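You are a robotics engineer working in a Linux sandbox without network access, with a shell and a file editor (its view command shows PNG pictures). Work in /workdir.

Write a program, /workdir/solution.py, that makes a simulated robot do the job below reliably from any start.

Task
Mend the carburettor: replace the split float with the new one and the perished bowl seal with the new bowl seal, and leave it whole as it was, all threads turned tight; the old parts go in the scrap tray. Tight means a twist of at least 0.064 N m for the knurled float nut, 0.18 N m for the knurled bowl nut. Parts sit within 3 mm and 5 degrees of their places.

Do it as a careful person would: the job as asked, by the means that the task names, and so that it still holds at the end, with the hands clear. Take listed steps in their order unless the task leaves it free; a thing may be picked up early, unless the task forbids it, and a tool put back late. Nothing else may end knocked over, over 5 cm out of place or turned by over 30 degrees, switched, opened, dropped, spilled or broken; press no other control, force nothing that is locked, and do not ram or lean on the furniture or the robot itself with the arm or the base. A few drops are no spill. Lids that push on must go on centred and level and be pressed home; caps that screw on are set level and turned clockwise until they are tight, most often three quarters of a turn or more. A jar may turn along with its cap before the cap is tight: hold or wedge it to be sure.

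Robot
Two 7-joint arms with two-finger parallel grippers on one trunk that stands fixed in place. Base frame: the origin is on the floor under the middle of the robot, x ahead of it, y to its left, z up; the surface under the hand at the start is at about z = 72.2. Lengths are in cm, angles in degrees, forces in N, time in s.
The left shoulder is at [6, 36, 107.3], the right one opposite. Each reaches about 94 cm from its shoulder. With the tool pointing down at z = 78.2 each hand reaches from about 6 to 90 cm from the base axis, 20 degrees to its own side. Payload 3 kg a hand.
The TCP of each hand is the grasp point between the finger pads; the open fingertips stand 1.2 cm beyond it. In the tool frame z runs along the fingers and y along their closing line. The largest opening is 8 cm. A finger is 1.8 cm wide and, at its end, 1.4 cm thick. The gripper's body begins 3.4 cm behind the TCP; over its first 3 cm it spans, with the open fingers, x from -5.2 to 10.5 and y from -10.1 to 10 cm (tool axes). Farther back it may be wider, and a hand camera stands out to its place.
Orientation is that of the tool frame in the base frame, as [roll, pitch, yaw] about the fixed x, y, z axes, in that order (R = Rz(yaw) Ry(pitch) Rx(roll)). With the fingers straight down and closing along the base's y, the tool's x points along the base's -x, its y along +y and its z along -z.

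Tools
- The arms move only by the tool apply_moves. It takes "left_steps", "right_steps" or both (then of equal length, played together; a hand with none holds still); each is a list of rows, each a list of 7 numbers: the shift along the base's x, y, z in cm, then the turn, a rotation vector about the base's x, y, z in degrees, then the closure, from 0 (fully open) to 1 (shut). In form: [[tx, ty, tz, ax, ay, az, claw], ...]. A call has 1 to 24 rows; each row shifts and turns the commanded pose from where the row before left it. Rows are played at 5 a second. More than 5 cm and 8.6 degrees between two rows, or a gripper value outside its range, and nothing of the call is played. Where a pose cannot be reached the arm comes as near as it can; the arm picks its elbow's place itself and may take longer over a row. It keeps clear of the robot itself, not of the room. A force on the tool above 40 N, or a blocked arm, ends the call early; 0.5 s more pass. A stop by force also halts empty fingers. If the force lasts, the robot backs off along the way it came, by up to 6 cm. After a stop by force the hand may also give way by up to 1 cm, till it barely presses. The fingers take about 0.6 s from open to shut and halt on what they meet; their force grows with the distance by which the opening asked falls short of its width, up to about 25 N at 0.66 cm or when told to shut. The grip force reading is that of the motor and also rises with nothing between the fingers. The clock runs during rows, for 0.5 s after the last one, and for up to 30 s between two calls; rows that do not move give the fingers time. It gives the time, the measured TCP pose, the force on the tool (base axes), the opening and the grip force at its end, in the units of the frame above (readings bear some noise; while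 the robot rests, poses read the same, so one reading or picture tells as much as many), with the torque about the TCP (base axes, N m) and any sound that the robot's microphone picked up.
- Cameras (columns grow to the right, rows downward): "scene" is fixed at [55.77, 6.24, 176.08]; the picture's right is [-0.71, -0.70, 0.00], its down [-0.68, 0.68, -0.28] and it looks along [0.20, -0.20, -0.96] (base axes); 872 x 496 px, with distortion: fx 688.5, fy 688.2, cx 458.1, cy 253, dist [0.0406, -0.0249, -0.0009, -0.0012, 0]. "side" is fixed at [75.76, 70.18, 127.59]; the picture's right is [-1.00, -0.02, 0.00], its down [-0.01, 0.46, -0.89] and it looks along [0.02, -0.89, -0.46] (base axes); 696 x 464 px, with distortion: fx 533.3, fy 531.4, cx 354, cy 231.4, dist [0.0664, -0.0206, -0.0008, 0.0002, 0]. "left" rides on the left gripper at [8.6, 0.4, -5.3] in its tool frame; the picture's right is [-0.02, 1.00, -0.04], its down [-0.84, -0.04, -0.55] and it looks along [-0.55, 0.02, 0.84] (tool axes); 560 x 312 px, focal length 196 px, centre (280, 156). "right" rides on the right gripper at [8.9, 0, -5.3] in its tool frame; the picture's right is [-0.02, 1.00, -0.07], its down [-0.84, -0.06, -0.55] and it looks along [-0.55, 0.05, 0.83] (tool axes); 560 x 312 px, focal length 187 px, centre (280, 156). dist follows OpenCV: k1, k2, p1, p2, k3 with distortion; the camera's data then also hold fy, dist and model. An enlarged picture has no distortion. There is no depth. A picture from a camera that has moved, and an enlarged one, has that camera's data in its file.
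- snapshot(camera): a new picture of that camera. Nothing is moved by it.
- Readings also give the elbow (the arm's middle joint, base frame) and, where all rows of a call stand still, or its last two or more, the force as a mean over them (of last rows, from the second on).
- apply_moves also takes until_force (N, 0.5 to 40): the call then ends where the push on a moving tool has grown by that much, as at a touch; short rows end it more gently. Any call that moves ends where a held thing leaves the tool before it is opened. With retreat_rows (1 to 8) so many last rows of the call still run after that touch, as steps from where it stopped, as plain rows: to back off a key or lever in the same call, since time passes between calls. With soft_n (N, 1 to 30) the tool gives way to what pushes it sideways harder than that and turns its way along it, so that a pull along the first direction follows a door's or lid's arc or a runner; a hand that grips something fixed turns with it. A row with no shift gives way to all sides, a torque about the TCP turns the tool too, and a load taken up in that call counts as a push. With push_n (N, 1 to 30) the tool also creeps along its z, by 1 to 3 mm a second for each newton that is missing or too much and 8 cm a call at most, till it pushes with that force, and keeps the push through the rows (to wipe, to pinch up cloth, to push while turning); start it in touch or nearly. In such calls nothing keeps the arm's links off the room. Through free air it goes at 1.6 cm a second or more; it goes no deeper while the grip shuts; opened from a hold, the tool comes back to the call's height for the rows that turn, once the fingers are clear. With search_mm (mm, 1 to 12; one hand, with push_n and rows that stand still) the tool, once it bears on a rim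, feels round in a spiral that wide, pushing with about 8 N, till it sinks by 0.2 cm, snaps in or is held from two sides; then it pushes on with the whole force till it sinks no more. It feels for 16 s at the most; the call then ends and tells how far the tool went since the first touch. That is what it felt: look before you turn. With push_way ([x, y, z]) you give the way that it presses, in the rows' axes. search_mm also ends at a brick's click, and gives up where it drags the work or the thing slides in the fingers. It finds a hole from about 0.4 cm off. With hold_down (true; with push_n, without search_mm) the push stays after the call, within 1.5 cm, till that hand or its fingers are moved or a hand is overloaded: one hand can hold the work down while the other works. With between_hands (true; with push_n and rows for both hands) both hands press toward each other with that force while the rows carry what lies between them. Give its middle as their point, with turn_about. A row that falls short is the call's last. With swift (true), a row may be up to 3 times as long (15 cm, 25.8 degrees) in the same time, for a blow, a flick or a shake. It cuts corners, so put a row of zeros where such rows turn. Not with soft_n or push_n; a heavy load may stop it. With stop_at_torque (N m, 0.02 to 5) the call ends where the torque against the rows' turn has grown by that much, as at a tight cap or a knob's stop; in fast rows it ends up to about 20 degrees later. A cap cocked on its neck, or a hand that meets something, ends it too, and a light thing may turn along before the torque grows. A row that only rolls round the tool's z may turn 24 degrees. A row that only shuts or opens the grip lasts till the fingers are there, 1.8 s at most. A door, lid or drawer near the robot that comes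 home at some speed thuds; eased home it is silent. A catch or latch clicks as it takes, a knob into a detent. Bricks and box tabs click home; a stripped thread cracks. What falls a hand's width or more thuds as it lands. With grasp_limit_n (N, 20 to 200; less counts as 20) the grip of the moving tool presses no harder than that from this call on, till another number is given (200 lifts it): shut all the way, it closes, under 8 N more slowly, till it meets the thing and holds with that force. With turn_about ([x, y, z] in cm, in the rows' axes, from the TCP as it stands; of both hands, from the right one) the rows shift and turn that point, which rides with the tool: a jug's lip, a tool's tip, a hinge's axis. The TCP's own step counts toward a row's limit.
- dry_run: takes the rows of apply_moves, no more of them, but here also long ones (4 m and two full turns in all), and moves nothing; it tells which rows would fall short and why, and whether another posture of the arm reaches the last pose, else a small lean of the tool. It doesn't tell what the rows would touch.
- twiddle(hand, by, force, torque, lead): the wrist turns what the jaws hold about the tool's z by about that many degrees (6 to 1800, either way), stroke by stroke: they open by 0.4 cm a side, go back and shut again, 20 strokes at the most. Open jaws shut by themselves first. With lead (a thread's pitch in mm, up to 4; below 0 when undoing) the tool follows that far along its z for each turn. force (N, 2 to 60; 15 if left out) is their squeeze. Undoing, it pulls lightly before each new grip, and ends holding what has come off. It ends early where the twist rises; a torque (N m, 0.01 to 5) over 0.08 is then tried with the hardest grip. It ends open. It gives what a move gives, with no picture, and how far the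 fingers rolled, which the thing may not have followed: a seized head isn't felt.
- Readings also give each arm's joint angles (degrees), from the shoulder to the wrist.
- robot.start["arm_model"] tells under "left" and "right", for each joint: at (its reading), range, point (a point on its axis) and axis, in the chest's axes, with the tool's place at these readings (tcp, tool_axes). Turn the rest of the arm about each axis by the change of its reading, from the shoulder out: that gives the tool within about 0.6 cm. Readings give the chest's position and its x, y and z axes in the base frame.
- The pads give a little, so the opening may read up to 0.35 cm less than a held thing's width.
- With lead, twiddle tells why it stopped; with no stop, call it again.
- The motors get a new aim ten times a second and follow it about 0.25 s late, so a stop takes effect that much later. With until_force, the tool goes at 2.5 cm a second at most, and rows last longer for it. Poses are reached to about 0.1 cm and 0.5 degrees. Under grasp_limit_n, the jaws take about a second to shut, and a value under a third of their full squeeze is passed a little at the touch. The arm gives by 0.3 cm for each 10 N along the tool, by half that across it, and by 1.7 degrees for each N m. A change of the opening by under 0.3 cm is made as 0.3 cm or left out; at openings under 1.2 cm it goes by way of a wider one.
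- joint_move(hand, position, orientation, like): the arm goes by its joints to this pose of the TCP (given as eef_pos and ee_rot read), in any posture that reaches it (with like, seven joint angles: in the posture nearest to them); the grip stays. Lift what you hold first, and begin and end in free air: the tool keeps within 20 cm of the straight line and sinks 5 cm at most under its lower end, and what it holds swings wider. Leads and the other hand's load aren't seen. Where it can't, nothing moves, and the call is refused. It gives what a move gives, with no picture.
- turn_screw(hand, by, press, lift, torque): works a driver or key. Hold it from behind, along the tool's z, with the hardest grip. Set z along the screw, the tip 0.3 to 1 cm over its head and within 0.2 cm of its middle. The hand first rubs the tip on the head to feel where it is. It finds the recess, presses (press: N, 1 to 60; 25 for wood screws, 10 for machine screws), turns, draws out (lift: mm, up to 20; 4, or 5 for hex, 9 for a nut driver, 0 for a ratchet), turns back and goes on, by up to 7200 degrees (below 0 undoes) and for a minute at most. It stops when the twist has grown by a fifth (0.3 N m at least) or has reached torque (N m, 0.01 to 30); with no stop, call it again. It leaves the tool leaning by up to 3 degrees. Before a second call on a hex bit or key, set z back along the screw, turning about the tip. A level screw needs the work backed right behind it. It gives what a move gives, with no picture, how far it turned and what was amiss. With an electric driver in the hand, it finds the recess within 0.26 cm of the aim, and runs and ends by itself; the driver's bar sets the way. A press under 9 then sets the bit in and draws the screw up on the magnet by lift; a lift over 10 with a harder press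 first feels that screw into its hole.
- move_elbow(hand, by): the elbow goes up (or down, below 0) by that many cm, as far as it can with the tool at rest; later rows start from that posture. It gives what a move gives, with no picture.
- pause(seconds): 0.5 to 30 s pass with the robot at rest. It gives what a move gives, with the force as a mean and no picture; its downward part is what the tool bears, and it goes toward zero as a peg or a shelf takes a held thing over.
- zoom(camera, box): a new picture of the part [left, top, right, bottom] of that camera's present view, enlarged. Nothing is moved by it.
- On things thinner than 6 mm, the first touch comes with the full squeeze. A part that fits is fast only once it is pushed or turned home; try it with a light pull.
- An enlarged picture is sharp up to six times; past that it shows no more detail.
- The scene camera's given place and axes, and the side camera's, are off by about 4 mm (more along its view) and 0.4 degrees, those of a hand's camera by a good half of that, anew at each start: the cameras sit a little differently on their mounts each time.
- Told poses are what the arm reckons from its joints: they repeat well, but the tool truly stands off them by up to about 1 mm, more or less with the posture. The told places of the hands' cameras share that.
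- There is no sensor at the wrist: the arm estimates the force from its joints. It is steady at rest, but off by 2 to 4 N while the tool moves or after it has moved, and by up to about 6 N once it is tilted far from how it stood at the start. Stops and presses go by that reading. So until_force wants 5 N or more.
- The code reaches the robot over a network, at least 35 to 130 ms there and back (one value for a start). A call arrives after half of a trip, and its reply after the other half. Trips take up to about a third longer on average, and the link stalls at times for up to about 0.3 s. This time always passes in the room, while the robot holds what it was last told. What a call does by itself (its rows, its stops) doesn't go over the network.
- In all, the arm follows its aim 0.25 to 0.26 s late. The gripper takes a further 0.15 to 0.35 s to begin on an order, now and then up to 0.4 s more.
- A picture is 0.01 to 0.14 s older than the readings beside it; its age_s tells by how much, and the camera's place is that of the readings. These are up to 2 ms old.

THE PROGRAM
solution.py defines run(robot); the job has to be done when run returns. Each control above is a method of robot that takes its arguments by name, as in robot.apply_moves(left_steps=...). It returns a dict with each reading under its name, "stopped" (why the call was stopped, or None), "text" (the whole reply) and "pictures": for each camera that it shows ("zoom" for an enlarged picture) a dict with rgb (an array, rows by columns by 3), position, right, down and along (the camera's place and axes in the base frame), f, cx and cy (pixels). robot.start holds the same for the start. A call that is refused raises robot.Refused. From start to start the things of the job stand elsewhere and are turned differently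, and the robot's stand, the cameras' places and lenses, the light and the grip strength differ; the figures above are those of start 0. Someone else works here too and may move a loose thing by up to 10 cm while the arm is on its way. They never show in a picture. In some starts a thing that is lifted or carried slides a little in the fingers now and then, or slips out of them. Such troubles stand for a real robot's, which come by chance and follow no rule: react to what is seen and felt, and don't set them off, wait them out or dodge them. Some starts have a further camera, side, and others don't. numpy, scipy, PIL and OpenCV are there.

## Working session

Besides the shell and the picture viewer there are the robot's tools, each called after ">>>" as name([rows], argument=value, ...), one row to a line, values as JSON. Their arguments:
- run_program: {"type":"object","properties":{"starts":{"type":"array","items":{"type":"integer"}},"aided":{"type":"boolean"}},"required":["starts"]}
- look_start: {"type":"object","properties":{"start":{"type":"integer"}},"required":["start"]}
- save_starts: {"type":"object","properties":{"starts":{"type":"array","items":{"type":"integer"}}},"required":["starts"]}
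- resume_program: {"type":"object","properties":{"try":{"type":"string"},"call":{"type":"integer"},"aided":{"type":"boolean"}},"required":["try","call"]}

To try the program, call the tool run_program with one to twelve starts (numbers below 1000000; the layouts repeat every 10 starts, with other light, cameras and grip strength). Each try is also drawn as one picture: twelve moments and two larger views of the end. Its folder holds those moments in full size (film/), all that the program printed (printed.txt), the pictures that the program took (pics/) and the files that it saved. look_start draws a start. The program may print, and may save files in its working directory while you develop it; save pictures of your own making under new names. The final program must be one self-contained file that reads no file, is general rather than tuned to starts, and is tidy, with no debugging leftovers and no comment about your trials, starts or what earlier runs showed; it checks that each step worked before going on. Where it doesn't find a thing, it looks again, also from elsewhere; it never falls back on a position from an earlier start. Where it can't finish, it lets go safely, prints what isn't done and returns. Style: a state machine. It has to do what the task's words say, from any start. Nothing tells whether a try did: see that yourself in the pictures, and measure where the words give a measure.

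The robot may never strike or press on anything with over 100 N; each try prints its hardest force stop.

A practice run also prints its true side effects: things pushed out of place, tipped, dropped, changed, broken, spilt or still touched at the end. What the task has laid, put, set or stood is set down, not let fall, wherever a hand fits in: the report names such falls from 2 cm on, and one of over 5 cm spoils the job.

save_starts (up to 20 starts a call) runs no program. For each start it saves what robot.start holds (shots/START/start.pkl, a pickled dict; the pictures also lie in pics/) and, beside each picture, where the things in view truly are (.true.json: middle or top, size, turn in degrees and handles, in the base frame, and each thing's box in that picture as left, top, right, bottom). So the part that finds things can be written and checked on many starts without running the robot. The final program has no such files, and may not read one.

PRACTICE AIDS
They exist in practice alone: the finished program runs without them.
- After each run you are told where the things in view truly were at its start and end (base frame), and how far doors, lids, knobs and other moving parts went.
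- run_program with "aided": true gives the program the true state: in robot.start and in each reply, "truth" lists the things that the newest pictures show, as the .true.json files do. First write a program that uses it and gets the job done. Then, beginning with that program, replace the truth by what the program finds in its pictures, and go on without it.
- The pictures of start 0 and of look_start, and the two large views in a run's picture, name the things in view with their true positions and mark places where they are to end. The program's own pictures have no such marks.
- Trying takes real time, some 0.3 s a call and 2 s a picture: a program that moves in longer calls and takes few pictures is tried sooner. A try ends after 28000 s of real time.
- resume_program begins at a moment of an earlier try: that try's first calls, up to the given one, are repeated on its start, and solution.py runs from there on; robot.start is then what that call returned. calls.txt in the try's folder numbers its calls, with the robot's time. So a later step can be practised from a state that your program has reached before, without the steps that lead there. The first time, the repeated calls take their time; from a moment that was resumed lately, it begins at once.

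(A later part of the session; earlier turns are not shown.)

```bash
cd /workdir && cat src/e_handling.py
```

```text
# ---------------------------------------------------------------- finding, taking and carrying parts

class Handling(Bench):
    SURE = 0.6
    LIKELY = 0.42

    # ---- moving about

    def rise(self, hand):
        if hand.pos[2] < self.cruise - 0.5:
            hand.move(point(hand.pos, self.cruise), step=2.5)

    def park(self, hand):
        if not hand.parked:
            self.rise(hand)
            rest = np.array([40, -42 * hand.sign, 105.0])
            hand.move(rest, (hand.yaw_for(rest, 0), 0, 0), step=4.5)
            hand.parked = True

    def park_all(self):
        for hand in self.hands:
            self.park(hand)

    def hover(self, hand, xy, angles, opening=None):
        """Brings an empty hand over a place, the other out of the way."""
        self.park(self.hands[hand is self.hands[0]])
        self.rise(hand)
        hand.move(point(xy, self.cruise), angles, opening)

    def low_path(self, xy, angles):
        """Poses that keep the held part as low as the things on its way allow. It turns away from the carburettor."""
        hand = self.holder
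        here, there = np.r_[hand.pos, hand.angles], np.r_[xy[:2], hand.pos[2], angles]

        def turn_at(spot):
            return np.linspace(*(np.r_[spot, end[3] + hand.yaw_for(spot, 0) - hand.yaw_for(end, 0), end[4:]]
                                 for end in (here, there)), 12)

        def ease(turn):
            spare = min(hand.spare_reach(point(pose, self.table + 4), pose[3:]) for pose in turn)
            return min(distance(turn[0], self.axis), 19) + 10 * min(spare, 0)

        turn = max((turn_at(spot) for spot in np.linspace(here[:3], there[:3], 13)), key=ease)
        poses = np.vstack([np.linspace(here, turn[0], 30), turn, np.linspace(turn[-1], there, 30)])
        things = self.obstacles(self.held)
        shape = np.vstack([hand_shape(hand.width), self.bulk])
        heights = []
        for pose in poses:
            points = (point(pose, 0) + attitude(*pose[3:]).apply(shape))[:, None]
            over = distance(points, things) < things[:, 2] + 1.5 + 0.2 * things[:, 3]
            heights.append(np.max(np.maximum(over * things[:, 3], 1.5) + 0.9 - points[..., 2]))
        poses[:, 2] = self.table + np.max(heights - 2.5 * distance(poses[:, None], poses), 1)
        return poses

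    def carry(self, xy, angles):
        hand = self.holder
        for _ in range(3):
            poses = self.low_path(xy, angles)
            if poses[0, 2] > hand.pos[2] + 0.5:
                hand.move(poses[0, :3])
            if hand.follow(poses, 4.0):
                raise Trouble(f"the {hand.side} hand was stopped: {hand.stopped}")
            if np.linalg.norm(hand.pos - poses[-1, :3]) < 0.6 and np.abs(hand.angles - angles).max() < 2:
                return
            hand.aim = hand.pos.copy()
        raise Trouble(f"the {hand.side} hand does not reach {np.round(xy, 1)}")

    # ---- looking

    def look(self, camera):
        return View(self.robot.snapshot(camera=camera)["pictures"][camera])

    def look_closer(self, camera, spot, half, wide=None):
        box = (wide or self.look(camera)).box_around(spot, half)
        return View(self.robot.zoom(camera=camera, box=box)["pictures"]["zoom"])

    def unclaimed(self, plan, part):
        """The cells of a plan that show neither the carburettor nor another part that this one could be taken for."""
        if part.floor > TRAY_RIM:
            return np.abs(distance(plan.xy, self.axis) - part.radius - 1) < 1
        free = np.ones(plan.seen.shape, bool)
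        for z, radius in ((0, 4.5), (3, 4.5), (5, 4.5), (7, 2.5), (9, 2.5), (10.5, 2), (12, 1)):
            middle, edge = plan.shadow(point(self.axis, self.table) + self.size * np.array([(0, 0, z), (radius, 0, z)]))
            free &= distance(plan.xy, middle) > distance(edge, middle)
        for other in self.lying_about(part):
            if other.is_ring == part.is_ring:
                free &= distance(plan.xy, other.at) > 1.5
        return free

    def sightings(self, view, part, around, half, step, count=1):
        """The likeliest places of a part in a view, the best first: score, middle, whether upside down, heading."""
        floor = self.table + part.floor
        plan, scores = match_flat(view, part, around, floor, half, step)
        found = [(score, xy, bool(part.under_rims) and shows_underside(plan, part, xy), None)
                 for score, xy in plan.peaks(scores * self.unclaimed(plan, part) * within_reach(plan.xy, 92), count)]
        if found[0][0] < self.SURE and not part.is_thin:
            plan, scores, headings = match_on_side(view, part, around, floor, half, step)
            found += [(score, xy, False, plan.at(headings, xy))
                      for score, xy in plan.peaks(scores * self.unclaimed(plan, part) * within_reach(plan.xy, 92), count)]
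        return sorted(found, key=lambda item: -item[0])

    def spot_part(self, hand, part):
        """Looks for a part from over its last known place, notes how it lies if it is seen, and gives the score."""
        wide = self.look(hand.side)
        error = turned(hand.sight_error, hand.yaw)

        def examine(xy):
            close = self.look_closer(hand.side, point(xy, self.table + part.lying_top), part.radius + 4, wide)
            return self.sightings(close, part, xy, 2.5, 0.07)[0]

        found = [examine(part.at + error)]
        if found[0][0] < self.SURE and part.floor < TRAY_RIM:
            found += [examine(xy) for _, xy, _, _ in self.sightings(wide, part, part.at, 14, 0.12, 2)[:3]]
        score, xy, upside_down, heading = max(found, key=lambda item: item[0])
        if score < self.LIKELY:
            part.place = "lost"
            return score
        part.at, part.upside_down, part.heading = xy - error, upside_down, heading
        part.place = "tray" if self.tray.holds(part.at, part.radius - 0.4) else "table"
        if part.floor < TRAY_RIM:
            part.floor = TRAY_FLOOR * (part.place == "tray") + PLATE_TOP * self.plate.holds(part.at)
        return score

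    def look_for(self, part, xy, floor=0.0):
        """Takes a hand's camera over a place to look for a part there, and gives the score."""
        hand = self.nearest_hand(xy)
        part.at, part.floor, part.heading = xy, floor, None
        yaw = hand.yaw_for(xy, 0)
        beyond = max(1 - hand.spare_reach(point(xy, self.cruise)), 0)
        if 4 < distance(xy, self.axis) < 18 or beyond:
            toward = yaw + 180 if beyond else bearing(self.axis - xy)
            yaw = hand.yaw_for(xy, np.clip(hand.twist_for(xy, toward, 45), -90, 180))
        self.hover(hand, xy - beyond * direction(hand.yaw_for(xy, 0)), (yaw, 0, 0), FULL_OPENING)
        return self.spot_part(hand, part)

    def places_to_look(self, part, last):
        """Where a part was last, where the scene camera sees its like, and all round the carburettor."""
        if last is not None:
            yield last
        self.park_all()
        wide = self.look("scene")
        found = []
        for side in (-28, 0, 28):
            middle = self.axis + direction(self.front + 90) * side
            view = self.look_closer("scene", point(middle, self.table), 23, wide)
            found += self.sightings(view, part, middle, 28, 0.12, 3)
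        places = []
        for _, xy, _, _ in sorted(found, key=lambda item: -item[0]):
            if all(distance(xy, other) > 4 for other in places):
                places.append(xy)
        yield from places[:3]
        yield from (self.axis + 9 * direction(self.front + angle) for angle in (0, 70, -70, 140, -140))

    def search_table(self, part):
        """Looks for a lost part all over the table; true if it is found."""
        doubtful = []
        for xy in self.places_to_look(part, part.at):
            score = self.look_for(part, xy)
            if score >= self.SURE:
                return True
            if score >= self.LIKELY:
                doubtful.append((score, *part.at))
        if doubtful:
            self.look_for(part, np.array(max(doubtful)[1:]))
        return part.place != "lost"

    # ---- taking and leaving

    def hold(self, hand, part, width=None):
        """Shuts the fingers on a part and checks by their opening that it is that part."""
        if abs((hand.grip() if hand.opening else hand.width) - (width or part.grip_width)) > 0.25:
            part.place, part.at = "lost", hand.pos[:2]
            raise Trouble(f"the fingers shut to {hand.width} cm instead of on the {part.name}")
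        self.held, self.holder, part.place, part.floor = part, hand, "hand", 0.0
        hand.least_width = hand.width - 0.3
        underside = point(-part.grip_offset(hand.yaw), -self.hang(part)) + np.vstack([circle(part.radius), 0 * UP])
        self.bulk = hand.rot.inv().apply(underside)

    def release(self, place, at=None, opening=None):
        hand, part = self.holder, self.held
        self.held = self.holder = None
        part.place, part.at, hand.least_width = place, at, 0.0
        hand.grip(opening or hand.width + 0.9)

    def approach(self, hand, part, angles, opening):
        """Hovers over a part and has a last look at it; true if it lies as was thought."""
        at, was_upright, heading = part.at, part.is_upright, part.heading or 0
        self.hover(hand, at + part.grip_offset(angles[0]), angles, opening)
        if self.spot_part(hand, part) < self.LIKELY:
            return False
        turn = ((part.heading or 0) - heading + 90) % 180 - 90
        return distance(part.at, at) < 1 and part.is_upright == was_upright and abs(turn) <= 20

    def pick(self, hand, part, angles, crosswise=False):
        """Grips a part that lies about; false if it has turned out to lie otherwise.

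        A first squeeze crosswise to the final grip sets it exactly on the tool's axis.
        """
        yaw, tilt, _ = angles
        opening = min(part.grip_width + 2, FULL_OPENING)
        if not self.approach(hand, part, (yaw - 90 * hand.sign * crosswise, tilt, 0), opening):
            return False
        xy = part.at + part.grip_offset(yaw)
        z = self.table + part.floor + self.hang(part) + 0.006 * abs(tilt)
        hand.move(point(xy, self.table + part.lying_top + TIP + 1.2), step=2, within=0.15)
        if hand.lower(xy, z, 0.8 * part.is_thin, step=0.25) and hand.pos[2] > z + 0.65:
            raise Trouble(f"the fingers met something on their way to the {part.name}")
        if crosswise:
            z = hand.pos[2] if part.is_thin else z
            hand.grip()
            across = direction(hand.yaw + 90)
            xy = xy + across * ((hand.pos[:2] - xy) @ across)
            hand.grip(opening)
            hand.move(point(xy, z + 0.3), angles, within=0.06)
            hand.lower(xy, z, 0.6 * part.is_thin)
        by_faces = part.heading is not None and abs((part.heading - yaw) % 180 - 90) < 45
        self.hold(hand, part, by_faces * (part.height - 0.05))
        return True

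    def set_down(self, xy, angles, floor=0.0):
        """Lowers the held part till it rests with its middle at xy, and gives where that is."""
        hand, part = self.holder, self.held
        bulk = attitude(*angles).apply(self.bulk)
        tcp = point(xy - bulk[:, :2].mean(0), self.table + floor + self.hang(part))
        self.carry(tcp, angles)
        if hand.pos[2] > tcp[2] + 4:
            hand.move(tcp + 3.5 * UP, step=2)
        if not hand.lower(tcp, tcp[2], 1.2, step=0.2) or hand.pos[2] > tcp[2] + 2.5:
            raise Trouble(f"the {part.name} found nothing to rest on")
        return xy + (hand.pos - tcp)[:2]

    def resting_place(self, *hands):
        """A spot for the held part and the angles to leave it with. One that is not upright gets room to be tipped."""
        hand, part = self.holder, self.held
        for spot in self.free_spots(part, hand, *hands):
            if part.is_upright:
                gap, angles = self.stance(hand, part, spot, hand.twist, [self.level_tilt()])
                if gap > 1:
                    return spot, angles
            elif all(self.tipping_yaw(hand, part, spot, hand.yaw_for(spot, twist)) is not None for twist in (75, 105)):
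                return spot, (hand.yaw_for(spot, 90 * (hand.width > part.grip_width - 0.3)), 0, 0)
        raise Trouble(f"there is no room on the table for the {part.name}")

    def level_tilt(self):
        """The hand's tilt with which the held part is level."""
        return min(range(-44, 24, 2), key=lambda tilt: np.ptp(attitude(0, tilt).apply(self.bulk)[:, 2]))

    def put_aside(self, *hands):
        """Sets the held part down where its holder and these hands reach it, and sees where the camera puts it."""
        hand, part = self.holder, self.held
        spot, angles = self.resting_place(*hands)
        spot = self.set_down(spot, angles)
        squashed = part.is_ring and hand.width > 1
        self.release("table", spot, squashed * (2 * part.radius + 1.2))
        self.rise(hand)
        seen = self.spot_part(hand, part) >= self.SURE and distance(part.at, spot) < 0.8
        if seen and hand is self.worker and angles[1] == 0 and part.is_upright and part is not self.bowl:
            hand.sight_error += 0.5 * turned(part.at - spot, -hand.yaw)

    def tip_over(self, part):
        """Turns a fallen part over by a quarter, always the same way round, or first takes it where there is room."""
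        hand = self.nearest_hand(part.at)
        yaw = self.tipping_yaw(hand, part, part.at, part.heading)
        if yaw is None or part.floor:
            self.shift(part)
        elif self.approach(hand, part, (yaw, 0, 0), part.grip_width + 1.6):
            before, after = ((yaw, tilt, 0) for tilt in self.TIPPING)
            middle = point(part.at, self.table + part.lying_top / 2)
            depth = UP * max(1.8 - part.lying_top / 2, 0.3)
            tcp = middle - attitude(*before).apply(depth)
            hand.move(tcp + (part.lying_top + 1) * UP, before, within=0.15)
            hand.lower(tcp, tcp[2], step=0.25)
            self.hold(hand, part)
            hand.move(tcp + 1.5 * UP)
            hand.move(middle + 1.5 * UP - attitude(*after).apply(depth), after)
            hand.lower(hand.pos, self.table + 1)
            self.release("table", middle[:2])
            self.hover(hand, part.at, (yaw, 0, 0))
            self.spot_part(hand, part)

    def shift(self, part, *hands):
        """Takes a part from an awkward place to a better one."""
        hand = max(self.hands, key=lambda each: min(self.stance(each, part, part.at)[0], 0.6)
                   - 0.001 * distance(part.at, each.shoulder))
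        gap, angles = self.stance(hand, part, part.at)
        if gap < -2:
            raise Trouble(f"the {part.name} lies out of reach")
        if self.pick(hand, part, angles):
            self.put_aside(*hands)

    def fetch(self, hand, part, twist=0, exactly=False):
        """Gets a part that lies about into that hand, upright."""
        for _ in range(16):
            if self.held is part and self.holder is hand:
                return
            if self.held is part:
                self.put_aside(hand)
            elif part.place == "lost":
                break
            elif not part.is_upright:
                self.tip_over(part)
            else:
                gap, angles = self.stance(hand, part, part.at, twist, [0], exactly)
                if gap > 0.8 and not part.floor:
                    self.pick(hand, part, angles, exactly)
                else:
                    self.shift(part, hand)
        raise Trouble(f"the {part.name} could not be picked up")
```

```bash
cd /workdir && cat src/f_repair.py
```

```text
# ---------------------------------------------------------------- the steps of the job

class Repair(Handling):

    def __init__(self, robot):
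        super().__init__(robot)
        self.lookouts = cycle([None, *self.hands])

    # ---- getting to know the bench

    def survey(self):
        """Finds the carburettor, the tray, the new parts and the free table: by the scene camera, else by a hand's."""
        self.park_all()
        hand = next(self.lookouts)
        if hand:
            hand.move(np.array([55, -10 * hand.sign, 104.0]), (0, 0, 0), FULL_OPENING)
        camera = hand.side if hand else "scene"
        wide = self.look(camera)
        plan, scores = match_carburettor(wide, self.bowl, self.bowl_nut, (70, 0), 45, 0.2, SIZES)
        found = []
        for _, xy in plan.peaks(scores, 3):
            close = self.look_closer(camera, point(xy, self.table + 5), 11, wide)
            near, likeness = match_carburettor(close, self.bowl, self.bowl_nut, xy, 2, 0.15, SIZES)
            score, xy = near.best(likeness)
            plate, front = max(match_plate(close, xy, self.table, size) for size in SIZES)
            found.append((score + plate, xy, front))
        score, self.axis, self.front = max(found, key=lambda item: item[0])
        self.tray = match_tray(wide, self.axis, self.table, 60)
        if score < 0.9 or self.tray is None:
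            raise Trouble("the carburettor or the scrap tray is not in sight")
        self.worker = self.nearest_hand(self.axis)
        for part in (self.new_float, self.new_seal):
            maps = [match_flat(wide, part, self.axis, self.table, 45, 0.15, size) for size in SIZES[1:-1]]
            score, xy = max((plan.best(scores * self.unclaimed(plan, part) * within_reach(plan.xy, 88))
                             for plan, scores in maps), key=lambda item: item[0])
            part.place, part.at = ("table", xy) if score > self.SURE else ("lost", None)
        self.map_room(wide)

    def map_room(self, view):
        """Notes for each spot round the carburettor how far it is from any edge or thing that will stay."""
        plan = Plan(view, point(self.axis, self.table), 50, 0.5)
        bare = (plan.edge < max(0.06, 4 * np.median(plan.edge[plan.seen]))) & plan.seen
        for part in self.lying_about(None):
            bare |= distance(plan.xy, part.at) < part.radius + 2.5
        bare |= distance(plan.xy, self.axis) < 11
        gap = cv2.distanceTransform(bare.astype(np.uint8), cv2.DIST_L2, 5) * plan.step
        regions = cv2.connectedComponents((gap > 2).astype(np.uint8))[1]
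        self.room = plan, gap * (regions == plan.at(regions, self.axis))

    def measure(self):
        """Finds the axis from two opposite sides, then the heights of the nut and of the table by touch."""
        hand, nut = self.worker, self.bowl_nut
        found = []
        for view in self.opposite_views(11, 6.5):
            plan, scores = match_carburettor(view, self.bowl, nut, self.axis, 4.5, 0.1, np.geomspace(0.8, 1.4, 17))
            found.append(plan.best(scores))
        if min(score for score, _ in found) < 0.25:
            raise Trouble("the hand camera does not see the bowl nut")
        error = np.mean([xy for _, xy in found], 0) - self.axis
        self.axis, self.tray.middle = self.axis + error, self.tray.middle + error
        hand.move(point(self.axis, self.table + self.height + TIP), opening=0)
        top = self.touch_height(self.axis, self.table + 9)
        spots = self.free_spots(nut, hand)
        if not spots:
            raise Trouble("there is no free table in sight")
        self.hover(hand, spots[0], self.stance(hand, nut, spots[0], tilts=[0])[1])
        hand.move(point(spots[0], top - nut.top * min(SIZES) + TIP + 1), step=2)
        table = self.touch_height(spots[0], self.table - 3)
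        if not 0.85 < (top - table) / nut.top < 1.25:
            raise Trouble("what was touched is not as high as the carburettor")
        self.table, self.height, self.size = table, top - table, (top - table) / nut.top
        for part in self.parts:
            part.resize(self.size)

    def opposite_views(self, height, half):
        """Close views of the carburettor from two sides, whose errors cancel."""
        hand = self.worker
        for twist in (180, 0):
            self.hover(hand, self.axis, (hand.yaw_for(self.axis, twist), 0, 0), opening=0)
            yield self.look_closer(hand.side, point(self.axis, self.table + height), half)

    def touch_height(self, xy, lowest):
        if not self.worker.lower(xy, lowest + TIP):
            raise Trouble("nothing was there to touch")
        return self.worker.pos[2] - TIP

    def find_new_parts(self):
        for part in (self.new_float, self.new_seal):
            if part.place == "lost" and not self.search_table(part):
                raise Trouble(f"the {part.name} was not found")

    def locate(self, part):
        """Finds a part if it is lost. It may have fallen onto the stud, beside it, or anywhere on the table."""
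        if part.place != "lost":
            return
        last = part.at
        if last is not None and distance(last, self.axis) < 10 and self.search_carburettor(part, 0.62):
            return
        part.at = last
        if not self.search_table(part) and not self.search_carburettor(part, 0.45):
            part.at = None
            raise Trouble(f"the {part.name} was not found")

    def search_carburettor(self, part, least_score):
        """Looks and feels for a lost part on top of the carburettor; true if it is there."""
        hand = self.worker
        if part.is_ring:
            found = self.ring_on_stud(part)[0] > least_score
        elif part.radius < 1.5 and self.look_for(part, self.axis, part.seat) > least_score:
            return True
        else:
            self.straddle(part, hand.yaw_for(self.axis, 0))
            found = abs(hand.grip() - part.grip_width) < 0.25
            hand.grip(max(hand.width, part.grip_width) + 1.2)
        part.place = "stud" if found else "lost"
        return found

    # ---- working on the stud

    def seat_height(self, part):
        """The height of the TCP that holds a fitted part."""
        return self.table + part.seat + self.hang(part)

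    def straddle(self, part, yaw):
        """Lowers the open fingers round a part's seat."""
        hand, z = self.worker, self.seat_height(part)
        self.hover(hand, self.axis, (yaw, 0, 0), 1.2 * part.grip_width + 1.3)
        hand.move(point(self.axis, self.table + self.height + TIP + 1.2), within=0.1)
        if hand.lower(self.axis, z, 0.6 * part.is_thin, step=0.3) and hand.pos[2] > z + 0.35:
            raise Trouble(f"the fingers met something on their way to the {part.name}")

    def is_home(self, part):
        """Feels with the fingertips, close by the stud, whether a part's top is at its height."""
        hand, top = self.worker, self.table + part.top
        above = point(self.axis, max(self.stud_top, top) + TIP + 0.7)
        if distance(hand.pos, self.axis) > 0.5:
            self.hover(hand, self.axis, (hand.yaw_for(self.axis, 0), 0, 0))
        hand.move(above + UP, step=2)
        hand.grip(max(part.radius, 1.1 * self.size))
        hand.move(above, within=0.08)
        if not hand.lower(self.axis, top + TIP + 0.6, step=0.4):
            hand.lower(self.axis, top + TIP, 0.9)
        error = hand.pos[2] - TIP - top
        self.rise(hand)
        part.place = "carburettor" if abs(error) < 0.25 else "stud"
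        return part.place == "carburettor"

    def is_on_thread(self):
        """Pulls lightly at the held nut."""
        return self.worker.feel(self.worker.pos + 0.7 * UP, force=6.5, step=0.1)

    def unscrew(self, nut):
        """Undoes a nut stroke by stroke. The grips on it also tell exactly where the axis is."""
        hand = self.worker
        start = hand.stroke_yaws(self.axis)[0]
        lead = nut.pitch * hand.STROKE / 360
        opening = nut.grip_width + 1.2
        self.straddle(nut, start + 180)
        if nut is self.bowl_nut and nut.place == "carburettor":
            for yaw in (start + 180, start + 90):
                hand.swivel(point(self.axis, self.seat_height(nut)), yaw)
                self.grip_nut(nut, 1.0)
                hand.grip(opening)
        for stroke in range(24):
            hand.swivel(point(self.axis, self.seat_height(nut) + min(stroke, 7) * lead), start)
            self.grip_nut(nut, 0.5 * (nut.place == "carburettor"))
            hand.roll(-hand.STROKE, lead)
            if not self.is_on_thread():
                return
            self.grip_nut(nut, 0.5)
            hand.grip(opening)
        raise Trouble(f"the {nut.name} does not come off")

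    def grip_nut(self, nut, trust=0.0):
        """Shuts the fingers on a fast nut. That draws the hand onto the axis along their closing line."""
        hand = self.worker
        if abs((hand.grip() if hand.opening else hand.width) - nut.grip_width) > 0.6:
            nut.place, nut.at = "lost", self.axis
            raise Trouble(f"the fingers shut to {hand.width} cm instead of on the {nut.name}")
        across = direction(hand.yaw + 90)
        self.axis = self.axis + trust * across * ((hand.pos[:2] - self.axis) @ across)

    def draw_off(self):
        """Lifts the held part clear of the stud."""
        hand = self.holder
        clear = point(hand.pos, self.stud_top + 0.7 - hand.rot.apply(self.bulk)[:, 2].min())
        if hand.pos[2] < clear[2] - 0.2 and hand.feel(clear, force=30, step=0.45):
            raise Trouble(f"the {self.held.name} is stuck")

    def remove(self, part):
        if part.pitch:
            self.unscrew(part)
        else:
            self.straddle(part, self.worker.yaw_for(self.axis, 0))
        part.upside_down, part.heading = False, None
        self.hold(self.worker, part)
        self.draw_off()

    def take_off(self, part):
        """Takes a part off the carburettor; one that is to go back on is set aside."""
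        self.locate(part)
        if part.place in ("carburettor", "stud"):
            self.remove(part)
            if part is not self.old_float:
                self.put_aside()

    def lower_onto_stud(self, part, twist, z):
        """Fetches a part and lowers it on the axis till it rests; gives how far over z the TCP then is."""
        hand = self.worker
        if part.place == "stud":
            self.remove(part)
            self.put_aside()
        self.fetch(hand, part, twist, exactly=True)
        angles = (hand.yaw_for(self.axis, twist), 0, 0)
        self.carry(self.axis, angles)
        if part is self.bowl:
            hand.lower(self.axis, hand.pos[2] - part.height + 0.5, step=0.5)
        hand.move(point(self.axis, hand.pos[2]), angles, within=0.06)
        hand.lower(self.axis, z, 0.9)
        for _ in range(2):
            if hand.pos[2] > z + 0.35:
                hand.feel_round()
                hand.lower(hand.pos, z, 0.9)
        return hand.pos[2] - z

    def slip_on(self, part):
        """Lowers a part over the stud onto its seat."""
        self.locate(part)
        if part.place == "stud" and self.is_home(part):
            return
        if self.lower_onto_stud(part, 0, self.seat_height(part)) > 1:
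            raise Trouble(f"the {part.name} does not go over the stud")
        if part is self.bowl:
            self.worker.feel(self.worker.pos - 1.5 * UP, force=12, step=0.12)
        self.release("stud")
        if not self.is_home(part):
            raise Trouble(f"the {part.name} is not on its seat")

    def start_nut(self, nut):
        """Sets a nut on its thread and turns it, lightly pressed, till it holds."""
        hand = self.worker
        self.locate(nut)
        twist = np.mean(hand.TWISTS) + hand.sign * hand.STROKE / 2
        if self.lower_onto_stud(nut, twist, self.seat_height(nut) + THREAD_TURNS * nut.pitch) > 0.5:
            raise Trouble(f"the {nut.name} does not sit on its thread")
        hand.roll(hand.STROKE, push_n=5)
        if not self.is_on_thread():
            raise Trouble(f"the {nut.name} did not take its thread")
        self.release("stud")

    def screw_down(self, nut, least_torque):
        """Runs a started nut down and tightens it till the wrist feels more than the least torque."""
        hand, z = self.worker, self.seat_height(nut)
        start = hand.stroke_yaws(self.axis)[1]
        lead = nut.pitch * hand.STROKE / 360
        for stroke in range(1, 7):
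            hand.swivel(point(self.axis, z + THREAD_TURNS * nut.pitch - stroke * lead), start)
            self.grip_nut(nut)
            hand.roll(hand.STROKE, -lead)
            hand.grip(nut.grip_width + 1.2)
        for by, spare in ((900, 0.03), (900, 0.02), (360, 0.01), (360, 0.003)):
            hand.swivel(point(self.axis, z + nut.pitch), start - 60)
            if hand.tighten(by, nut.pitch, least_torque + spare):
                hand.swivel(point(self.axis, z), hand.yaw)
                hand.tighten(60, nut.pitch, least_torque + 0.05)
                if self.is_home(nut):
                    return
                break
        raise Trouble(f"the {nut.name} did not come tight on its seat")

    # ---- the seals

    def beside_stud(self, tilt):
        """Angles that bring the fingers down to the seal, the palm beside the stud, the tips clear of the pipes."""
        hand = self.worker
        yaw = self.front - 50 * hand.sign
        return hand.yaw_for(self.axis, hand.twist_for(self.axis, yaw, 100)), tilt, 0

    def grip_across(self, seal, middle, angles):
        """Grips a seal that lies round the stud from outside, and gives where its middle is in the tool frame."""
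        hand = self.worker
        tcp = middle - attitude(*angles).apply([-0.15, 0, -0.15])
        self.hover(hand, tcp, angles, 2 * seal.radius + 0.7)
        hand.move(tcp + 7 * UP, within=0.15)
        if hand.lower(tcp, tcp[2], step=0.3) and hand.pos[2] > tcp[2] + 0.8:
            raise Trouble(f"the fingers met something on their way to the {seal.name}")
        self.hold(hand, seal, 2 * seal.radius - 0.1)
        hand.least_width = 0.55 * seal.radius
        self.bulk = hand.rot.inv().apply(middle - hand.pos + circle(seal.radius))
        return self.bulk.mean(0) * (1, 0, 1)

    def pull_seal(self):
        """Lifts the perished seal off, gripped across, and sets it aside.

        Clear of the stud it squashes and would sink out of the pads, so it is stood on edge on the spigot for that.
        """
        hand, seal = self.worker, self.old_seal
        self.locate(seal)
        if seal.place == "stud":
            self.press_seal(seal)
        if seal.place != "carburettor":
            return
        middle = point(self.axis, self.table + seal.seat + seal.height / 2)
        in_hand = self.grip_across(seal, middle, self.beside_stud(-40))
        yaw = hand.yaw_for(self.axis, 70)

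        def pose(aside, tilt):
            spot = point(self.axis - aside * direction(yaw), self.table + SPIGOT_TOP * self.size + seal.radius + 0.6)
            return spot - attitude(yaw, tilt).apply(in_hand), (yaw, tilt, 0)

        if hand.feel(point(hand.pos, pose(0, -40)[0][2]), force=30, step=0.3):
            raise Trouble("the perished seal is stuck")
        hand.move(*pose(0.25, 37.5))
        for aside in (1.15, 1.6, 2.1):
            hand.move(*pose(aside, 44.5))
            if hand.grip() < 1.3 * seal.radius:
                break
        self.put_aside(self.nearest_hand(self.tray.middle))

    def lay_seal(self):
        """Takes the new seal by its wall and lays it on the spigot, the hand leaning away from the stud."""
        hand, seal = self.worker, self.new_seal
        self.locate(seal)
        if seal.place == "stud":
            return
        self.fetch(hand, seal, 90 * hand.sign)
        angles = (hand.yaw_for(self.axis, 90 * hand.sign), 0, -13)
        offset = -attitude(*angles).apply([0, -np.mean(seal.rims) + 0.06, TIP - seal.height / 2])
        tcp = point(self.axis, self.table + SPIGOT_TOP * self.size + 0.6) + offset
        self.carry(tcp, angles)
        hand.lower(tcp, tcp[2] + 1.0, step=0.5)
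        hand.move(point(tcp, hand.pos[2]), angles, within=0.06)
        hand.lower(tcp, tcp[2])
        if hand.pos[2] > tcp[2] + 0.9:
            raise Trouble("the new seal does not go over the stud")
        self.release("stud", opening=0.95)
        hand.move(point(tcp, hand.pos[2] + 5), step=0.6)

    def ring_on_stud(self, seal):
        """How surely a seal lies or hangs round the stud, and where its middle is."""
        height = seal.top + 0.3
        found = [match_hanging(view, seal, point(self.axis, self.table + height))
                 for view in self.opposite_views(height, 5)]
        return np.mean([score for score, _ in found]), np.mean([xy for _, xy in found], 0)

    def level_seal(self, seal):
        """Grips a seal that hangs askew across its level diameter, and brings it down on the spigot again."""
        hand = self.worker
        xy = self.ring_on_stud(seal)[1]
        angles = home = self.beside_stud(-44)
        if distance(xy, self.axis) > 0.35:
            twist = hand.twist_for(xy, bearing(xy - self.axis), 0)
            angles = (hand.yaw_for(xy, np.clip((twist - 45) % 180 + 45, 80, 186)), -44, 0)
        seat = point(self.axis, self.table + seal.top + 0.25)
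        tcp = seat - attitude(*home).apply(self.grip_across(seal, point(xy, seat[2]), angles))
        hand.feel(point(hand.pos, tcp[2] + 3), force=15, step=0.4)
        hand.move(tcp + 3 * UP, home, within=0.08)
        hand.feel(tcp, force=14)
        self.release("stud", opening=2 * seal.radius + 0.7)

    def press_seal(self, seal):
        """Presses a seal home with a fingertip on either side of the spigot, once it is seen to lie level on it."""
        hand, angles = self.worker, self.beside_stud(-35)
        top = point(self.axis, self.table + seal.top)
        tcp = top - attitude(*angles).apply([-0.7, 0, TIP - 0.05])
        self.hover(hand, tcp, angles, 2 * seal.rims[1] + 0.25)
        seen_axis = self.axis + turned(hand.sight_error, hand.yaw)
        plan, scores = match_flat(self.look_closer(hand.side, top, 4.5), seal, seen_axis, top[2] - 0.15, 0.55, 0.1)
        if plan.best(scores)[0] > 0.5:
            hand.move(tcp + 7 * UP, within=0.15)
            hand.lower(tcp, tcp[2] + 1.3, step=0.4)
            hand.move(point(tcp, hand.pos[2]), within=0.06)
            hand.feel(tcp - 1.6 * UP, force=29, step=0.13)
            if abs(hand.pos[2] - tcp[2]) < 0.3:
                seal.place = "carburettor"
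                self.rise(hand)
                return
        self.level_seal(seal)
        raise Trouble(f"the {seal.name} lay askew")

    # ---- the scrap

    def scrap(self, part):
        """Sets an old part down in its half of the scrap tray, and sees that it is in there."""
        self.locate(part)
        if part.place == "tray":
            return
        hand = self.nearest_hand(self.tray.middle)
        spot, angles = self.tray_spot(hand, part)
        self.fetch(hand, part, 170)
        spot = self.set_down(spot, angles, TRAY_FLOOR)
        self.release("lost", spot)
        self.rise(hand)
        tray = match_tray(self.look(hand.side), spot, self.table, 25)
        if tray is None or distance(tray.middle, self.tray.middle) > 2:
            self.park(hand)
            self.tray = match_tray(self.look("scene"), self.axis, self.table, 60) or tray or self.tray
            self.hover(hand, spot, angles)
        part.floor = TRAY_FLOOR
        self.spot_part(hand, part)
        if part.place != "tray":
            raise Trouble(f"the {part.name} is not seen in the tray")

    def tray_spot(self, hand, part):
        middle, (length, width) = self.tray.middle, self.tray.sides
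        twist = (hand.twist_for(middle, self.tray.along + 90, 0) - 80) % 180 + 80
        yaw = hand.yaw_for(middle, twist)
        spot = middle + turned((max(width / 2 - part.radius - 2.5, 0), length * (-0.2 if part.is_ring else 0.19)), yaw)
        yaw = hand.yaw_for(middle, np.clip(twist, 140, 185))
        for tilt in self.TILTS:
            if hand.spare_reach(point(spot + part.grip_offset(yaw), self.table + 2), (yaw, tilt, 0)) > 0:
                return spot, (yaw, tilt, 0)
        raise Trouble("the scrap tray is out of reach")

    # ---- after a trouble

    def recover(self):
        """Frees the hands. A part that has slipped out counts as lost; one that is still held is set aside."""
        if self.held:
            try:
                self.holder.grip()
            except Trouble:
                self.release("lost", self.holder.pos[:2])
        for hand in self.hands:
            if hand is not self.holder and hand.pos[2] < self.cruise - 0.5:
                if not hand.opening and hand.width > 0.2:
                    hand.grip(hand.width + 0.9)
                hand.feel(hand.pos + 3 * UP, force=20, step=0.4)
                self.rise(hand)
        if self.held:
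            if distance(self.holder.pos, self.axis) < 4:
                self.draw_off()
            self.put_aside()

    def let_go(self):
        """Leaves the bench as safely as it can."""
        for step in (self.recover, lambda: self.held and self.release("lost"), self.park_all):
            try:
                step()
            except (Trouble, self.robot.Refused) as trouble:
                print(f"While letting go: {trouble}")
```

```bash
cd /workdir && cat src/g_main.py src/z_dev.py build.py st.sh lg.sh
```

```text
# ---------------------------------------------------------------- the state machine

TRIES = 7


def states(job):
    """The states in their order: the name, the step, and how many states to go back after a trouble."""
    return [("find the things", job.survey, 0),
            ("measure the carburettor", job.measure, 1),
            ("find the new parts", job.find_new_parts, 0),
            ("take off the bowl nut", lambda: job.take_off(job.bowl_nut), 0),
            ("take off the fibre washer", lambda: job.take_off(job.washer), 0),
            ("take off the bowl", lambda: job.take_off(job.bowl), 0),
            ("take off the float nut", lambda: job.take_off(job.float_nut), 0),
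            ("take off the split float", lambda: job.take_off(job.old_float), 0),
            ("scrap the split float", lambda: job.scrap(job.old_float), 1),
            ("take off the perished seal", job.pull_seal, 0),
            ("scrap the perished seal", lambda: job.scrap(job.old_seal), 1),
            ("lay on the new seal", job.lay_seal, 0),
            ("press the new seal home", lambda: job.press_seal(job.new_seal), 1),
            ("fit the new float", lambda: job.slip_on(job.new_float), 0),
            ("start the float nut", lambda: job.start_nut(job.float_nut), 0),
            ("tighten the float nut", lambda: job.screw_down(job.float_nut, 0.064), 1),
            ("fit the bowl", lambda: job.slip_on(job.bowl), 0),
            ("fit the fibre washer", lambda: job.slip_on(job.washer), 0),
            ("start the bowl nut", lambda: job.start_nut(job.bowl_nut), 0),
            ("tighten the bowl nut", lambda: job.screw_down(job.bowl_nut, 0.18), 1),
            ("take the hands away", job.park_all, 0)]


def run(robot):
    job = Repair(robot)
    machine = states(job)
    state, recovering, troubles = 0, False, Counter()
    while state < len(machine):
        name, step, back = machine[state]
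        try:
            if recovering:
                job.recover()
                state, recovering = state - back, False
            else:
                step()
                state += 1
        except (Trouble, robot.Refused) as trouble:
            print(f"Trouble in '{name}': {trouble}")
            recovering = True
            troubles[name] += 1
            if troubles[name] >= TRIES:
                job.let_go()
                print("Not done:", ", ".join(name for name, _, _ in machine[state:]))
                return
    print("The carburettor is mended, and the old parts are in the scrap tray.")


# ================= development wrapper
import pickle, base64, time, traceback, json, inspect
_LOG = open('log.txt', 'w'); _SAMPLES = []
def log(*a):
    print(*a, file=_LOG); _LOG.flush()
def _r(v, n=2): return np.round(np.asarray(v, float), n).tolist()
class Proxy:
    def __init__(s, robot, n=0):
        s._r = robot; s.start = robot.start; s.Refused = robot.Refused; s.n = n; s.T = {}; s.job = None
    def __getattr__(s, name):
        def call(**kw):
            rep = inject(s, name, kw) if 'inject' in globals() else None
            rep = rep or getattr(s._r, name)(**kw); s.n += 1
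            who = [f.function for f in inspect.stack(0)[1:7] if f.function not in ('play', 'follow', 'call', '<lambda>', '<genexpr>', 'run', 'step', 'w')][:3]
            t = rep.get('truth'); ch = ''
            if t:
                for o in (t['things'] if isinstance(t, dict) else t):
                    v = (o.get('centre', o.get('top')), o.get('tilt'), o.get('yaw'))
                    if s.T.get(o['name']) != v: ch += f" [{o['name']} {v[0]} t{v[1]} y{v[2]}]"
                    s.T[o['name']] = v
            h = kw.get('hand') or ('left' if 'left_steps' in kw else 'right' if 'right_steps' in kw else None)
            opt = {k: (round(v, 3) if isinstance(v, float) else v) for k, v in kw.items() if not k.endswith('steps') and k != 'hand'}
            if h:
                skip = ('time_s', 'left_', 'right_', 'chest', 'right joints', 'left joints', 'stops so far')
                ex = ' | '.join(l for l in rep['text'].split('\n') if not l.startswith(skip)).replace('the force on the tool changed by as much as was asked', 'TOUCH')
                rows = np.array(kw.get(h+'_steps', [[0]*7]))
                e = (Rotation.from_euler('xyz', rep[h+'_ee_rot'], degrees=True)*FINGERS_DOWN.inv()).as_euler('ZYX', degrees=True)*[1,-1,1]
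                log(s.n, rep['time_s'], '<'.join(who), h[0].upper(), f"n{len(rows)} d{_r(rows[:,:3].sum(0))} o{8-8*rows[-1,6]:.1f}", opt or '', 'p', rep[h+'_eef_pos'], 'a', _r(e,1), 'F', rep[h+'_ft_force'], 'w', rep[h+'_width'], 'g', rep[h+'_gripper_force'], ex[:160], ch)
            else:
                log(s.n, name, '<'.join(who), opt, ch)
                for cam, p in rep.get('pictures', {}).items():
                    q = dict(p); q['rgb'] = cv2.imencode('.png', np.ascontiguousarray(p['rgb'][..., ::-1]))[1]
                    j = s.job
                    pickle.dump(dict(n=s.n, cam=kw.get('camera'), kind=name, who=who, pic=q, truth=dict(s.T), table=j.table, size=j.size, axis=j.axis, state=_STATE[0], part=_STATE[1]), _PICS); _PICS.flush()
            return rep
        return call
_STATE = ['', '']; _PICS = open('views.pkl', 'wb')
def _dump(job):
    d = {k: v for k, v in job.__dict__.items() if k not in ('robot', 'hands', 'parts', 'worker', 'held', 'holder', 'room', 'lookouts', 'tray') and not isinstance(v, Part)}
    d['_parts'] = [dict(p.__dict__) for p in job.parts]
    d['_hands'] = [{k: v for k, v in h.__dict__.items() if k != 'robot'} for h in job.hands]
    d['_ix'] = [None if x is None else L.index(x) for x, L in ((job.worker, job.hands), (job.holder, job.hands), (job.held, job.parts))]
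    d['_tray'] = None if job.tray is None else dict(job.tray.__dict__)
    d['_room'] = None if job.room is None else (job.room[0].xy[0, 0], job.room[0].step, job.room[1].astype(np.float16))
    return d
def _load(job, d):
    for p, v in zip(job.parts, d.pop('_parts')): p.__dict__.update(v)
    for p, v in zip(job.hands, d.pop('_hands')): p.__dict__.update(v)
    a, b, c = d.pop('_ix')
    job.worker = None if a is None else job.hands[a]; job.holder = None if b is None else job.hands[b]; job.held = None if c is None else job.parts[c]
    t = d.pop('_tray'); job.tray = t and Rectangle(**t)
    room = d.pop('_room')
    if room:
        pl = Plan.__new__(Plan); pl.step = room[1]; t = np.arange(len(room[2]))*room[1]
        pl.xy = np.stack(np.meshgrid(room[0][0]+t, room[0][1]+t), -1); job.room = pl, room[2].astype(float)
    job.__dict__.update(d)
_states, _run, _spot, _best = states, run, Handling.spot_part, Plan.best
def spot_part(self, hand, part, *a, **k):
    _STATE[1] = part.name
    r = _spot(self, hand, part, *a, **k); log('   SPOT', part.name, round(r, 2), part.place, None if part.at is None else _r(part.at), 'floor', round(part.floor, 1), 'U' * int(part.upside_down), part.heading, 'err', _r(hand.sight_error)); _STATE[1] = ''
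    return r
Handling.spot_part = spot_part
def best(self, scores):
    r = _best(self, scores)
    if 0 < r[0] < 2: log('      best', round(r[0], 2), _r(r[1]), inspect.stack(0)[1].function)
    return r
Plan.best = best
def states(job):
    job.robot.job = job
    S = _states(job); snaps = {}
    skip = [None]
    if RESUME:
        import zlib
        skip[0], d = pickle.loads(zlib.decompress(base64.b64decode(RESUME[1]))); _load(job, d)
    def wrap(name, f):
        def step():
            if skip[0] and skip[0] != name: return
            if skip[0] and 'before' in globals(): before(job)
            skip[0] = None
            if STOP and name == STOP: raise SystemExit
            _STATE[0] = name; log('=====', name, 'call', job.robot.n, 'axis', None if job.axis is None else _r(job.axis), 'table', round(job.table, 2), 'size', round(job.size, 3), 'front', job.front, 'real', round(time.time()-_T0))
            snaps[job.robot.n] = (name, pickle.loads(pickle.dumps(_dump(job)))); pickle.dump(snaps, open('snaps.pkl', 'wb'))
            try: return f()
            except Trouble as e:
                log('!!!!! TROUBLE', name, e); print(job.robot.n, end=' '); raise
        return step
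    return [(s[0], wrap(s[0], s[1]), *s[2:]) for s in S]
_T0 = time.time()
def run(robot):
    p = Proxy(robot, RESUME[0] if RESUME else 0)
    if RESUME: p.start = robot.pause(seconds=0.5); p.n += 1
    try: _run(p)
    except SystemExit: pass
    except Trouble: pass
    except Exception: log(traceback.format_exc()); print(traceback.format_exc()[-600:])
    print('real', round(time.time()-_T0))
def rel(job, name='perished bowl seal'):
    if name not in job.robot.T: return
    h = job.worker; c, t, y = job.robot.T[name]
    log('      REL', _r(h.rot.inv().apply(np.array(c) - h.pos)), 'tilt', t, 'w', h.width, 'dz', round(c[2]-h.pos[2], 2))
_home, _onto = Repair.is_home, Repair.lower_onto_stud
def _h(self, part):
    rise = self.rise
    def r(h):
        if distance(h.pos, self.axis) < 0.5: log('   HOME', part.name, round(h.pos[2] - TIP - self.table - part.top, 2))
        rise(h)
    self.rise = r
    try: return _home(self, part)
    finally: del self.rise
def _o(self, part, *a):
    r = _onto(self, part, *a); log('   ONTO', part.name, round(r, 2)); return r
Repair.is_home, Repair.lower_onto_stud = _h, _o
import sys, pickle, base64, zlib, glob, argparse
ap = argparse.ArgumentParser(); ap.add_argument('--final', action='store_true'); ap.add_argument('--resume', nargs=2); ap.add_argument('--stop'); ap.add_argument('--extra')
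a = ap.parse_args()
s = ''.join(open(f).read() for f in sorted(glob.glob('src/[a-y]_*.py')))
if not a.final:
    R = None
    if a.resume:
        snaps = pickle.load(open(glob.glob(f'runs/{a.resume[0]}*/snaps.pkl')[0], 'rb'))
        n = int(a.resume[1]) if a.resume[1].isdigit() else [k for k, v in snaps.items() if v[0] == a.resume[1]][0]
        print('resume at call', n, snaps[n][0])
        R = (n, base64.b64encode(zlib.compress(pickle.dumps(snaps[n]))))
    s += f'\nRESUME = {R!r}\nSTOP = {a.stop!r}\n' + open('src/z_dev.py').read()
    if a.extra: s += open(a.extra).read()
open('solution.py', 'w').write(s); compile(s, 'solution.py', 'exec')
#!/bin/bash
# usage: st.sh run "state" [width]
awk -v s="===== $2" 'index($0,"=====")==1{on=(index($0,s)==1)} on' runs/$1/log.txt | grep -v "^      best" | sed -e 's/; the commanded pose[^[]*//' -e 's/stopped in row \([0-9]*\) ([a-z]* hand): /r\1 /' -e "s/'until_force'/uf/" -e 's/, /,/g' | cut -c1-${3:-260}
#!/bin/bash
# usage: lg.sh run [from [to [width]]]
awk -v a=${2:-0} -v b=${3:-99999} '$1+0>0{n=$1+0} n>=a && n<=b' runs/$1/log.txt | grep -v "^      best" | sed -e 's/; the commanded pose[^[]*//' -e 's/stopped in row \([0-9]*\) ([a-z]* hand): /r\1 /' -e "s/'until_force'/uf/" -e 's/, /,/g' -e 's/perished bowl seal/OS/' -e 's/new bowl seal/NS/' -e 's/knurled //' | cut -c1-${4:-230}
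```

```bash
cd /workdir && python3 build.py
```

```text
(no output)
```

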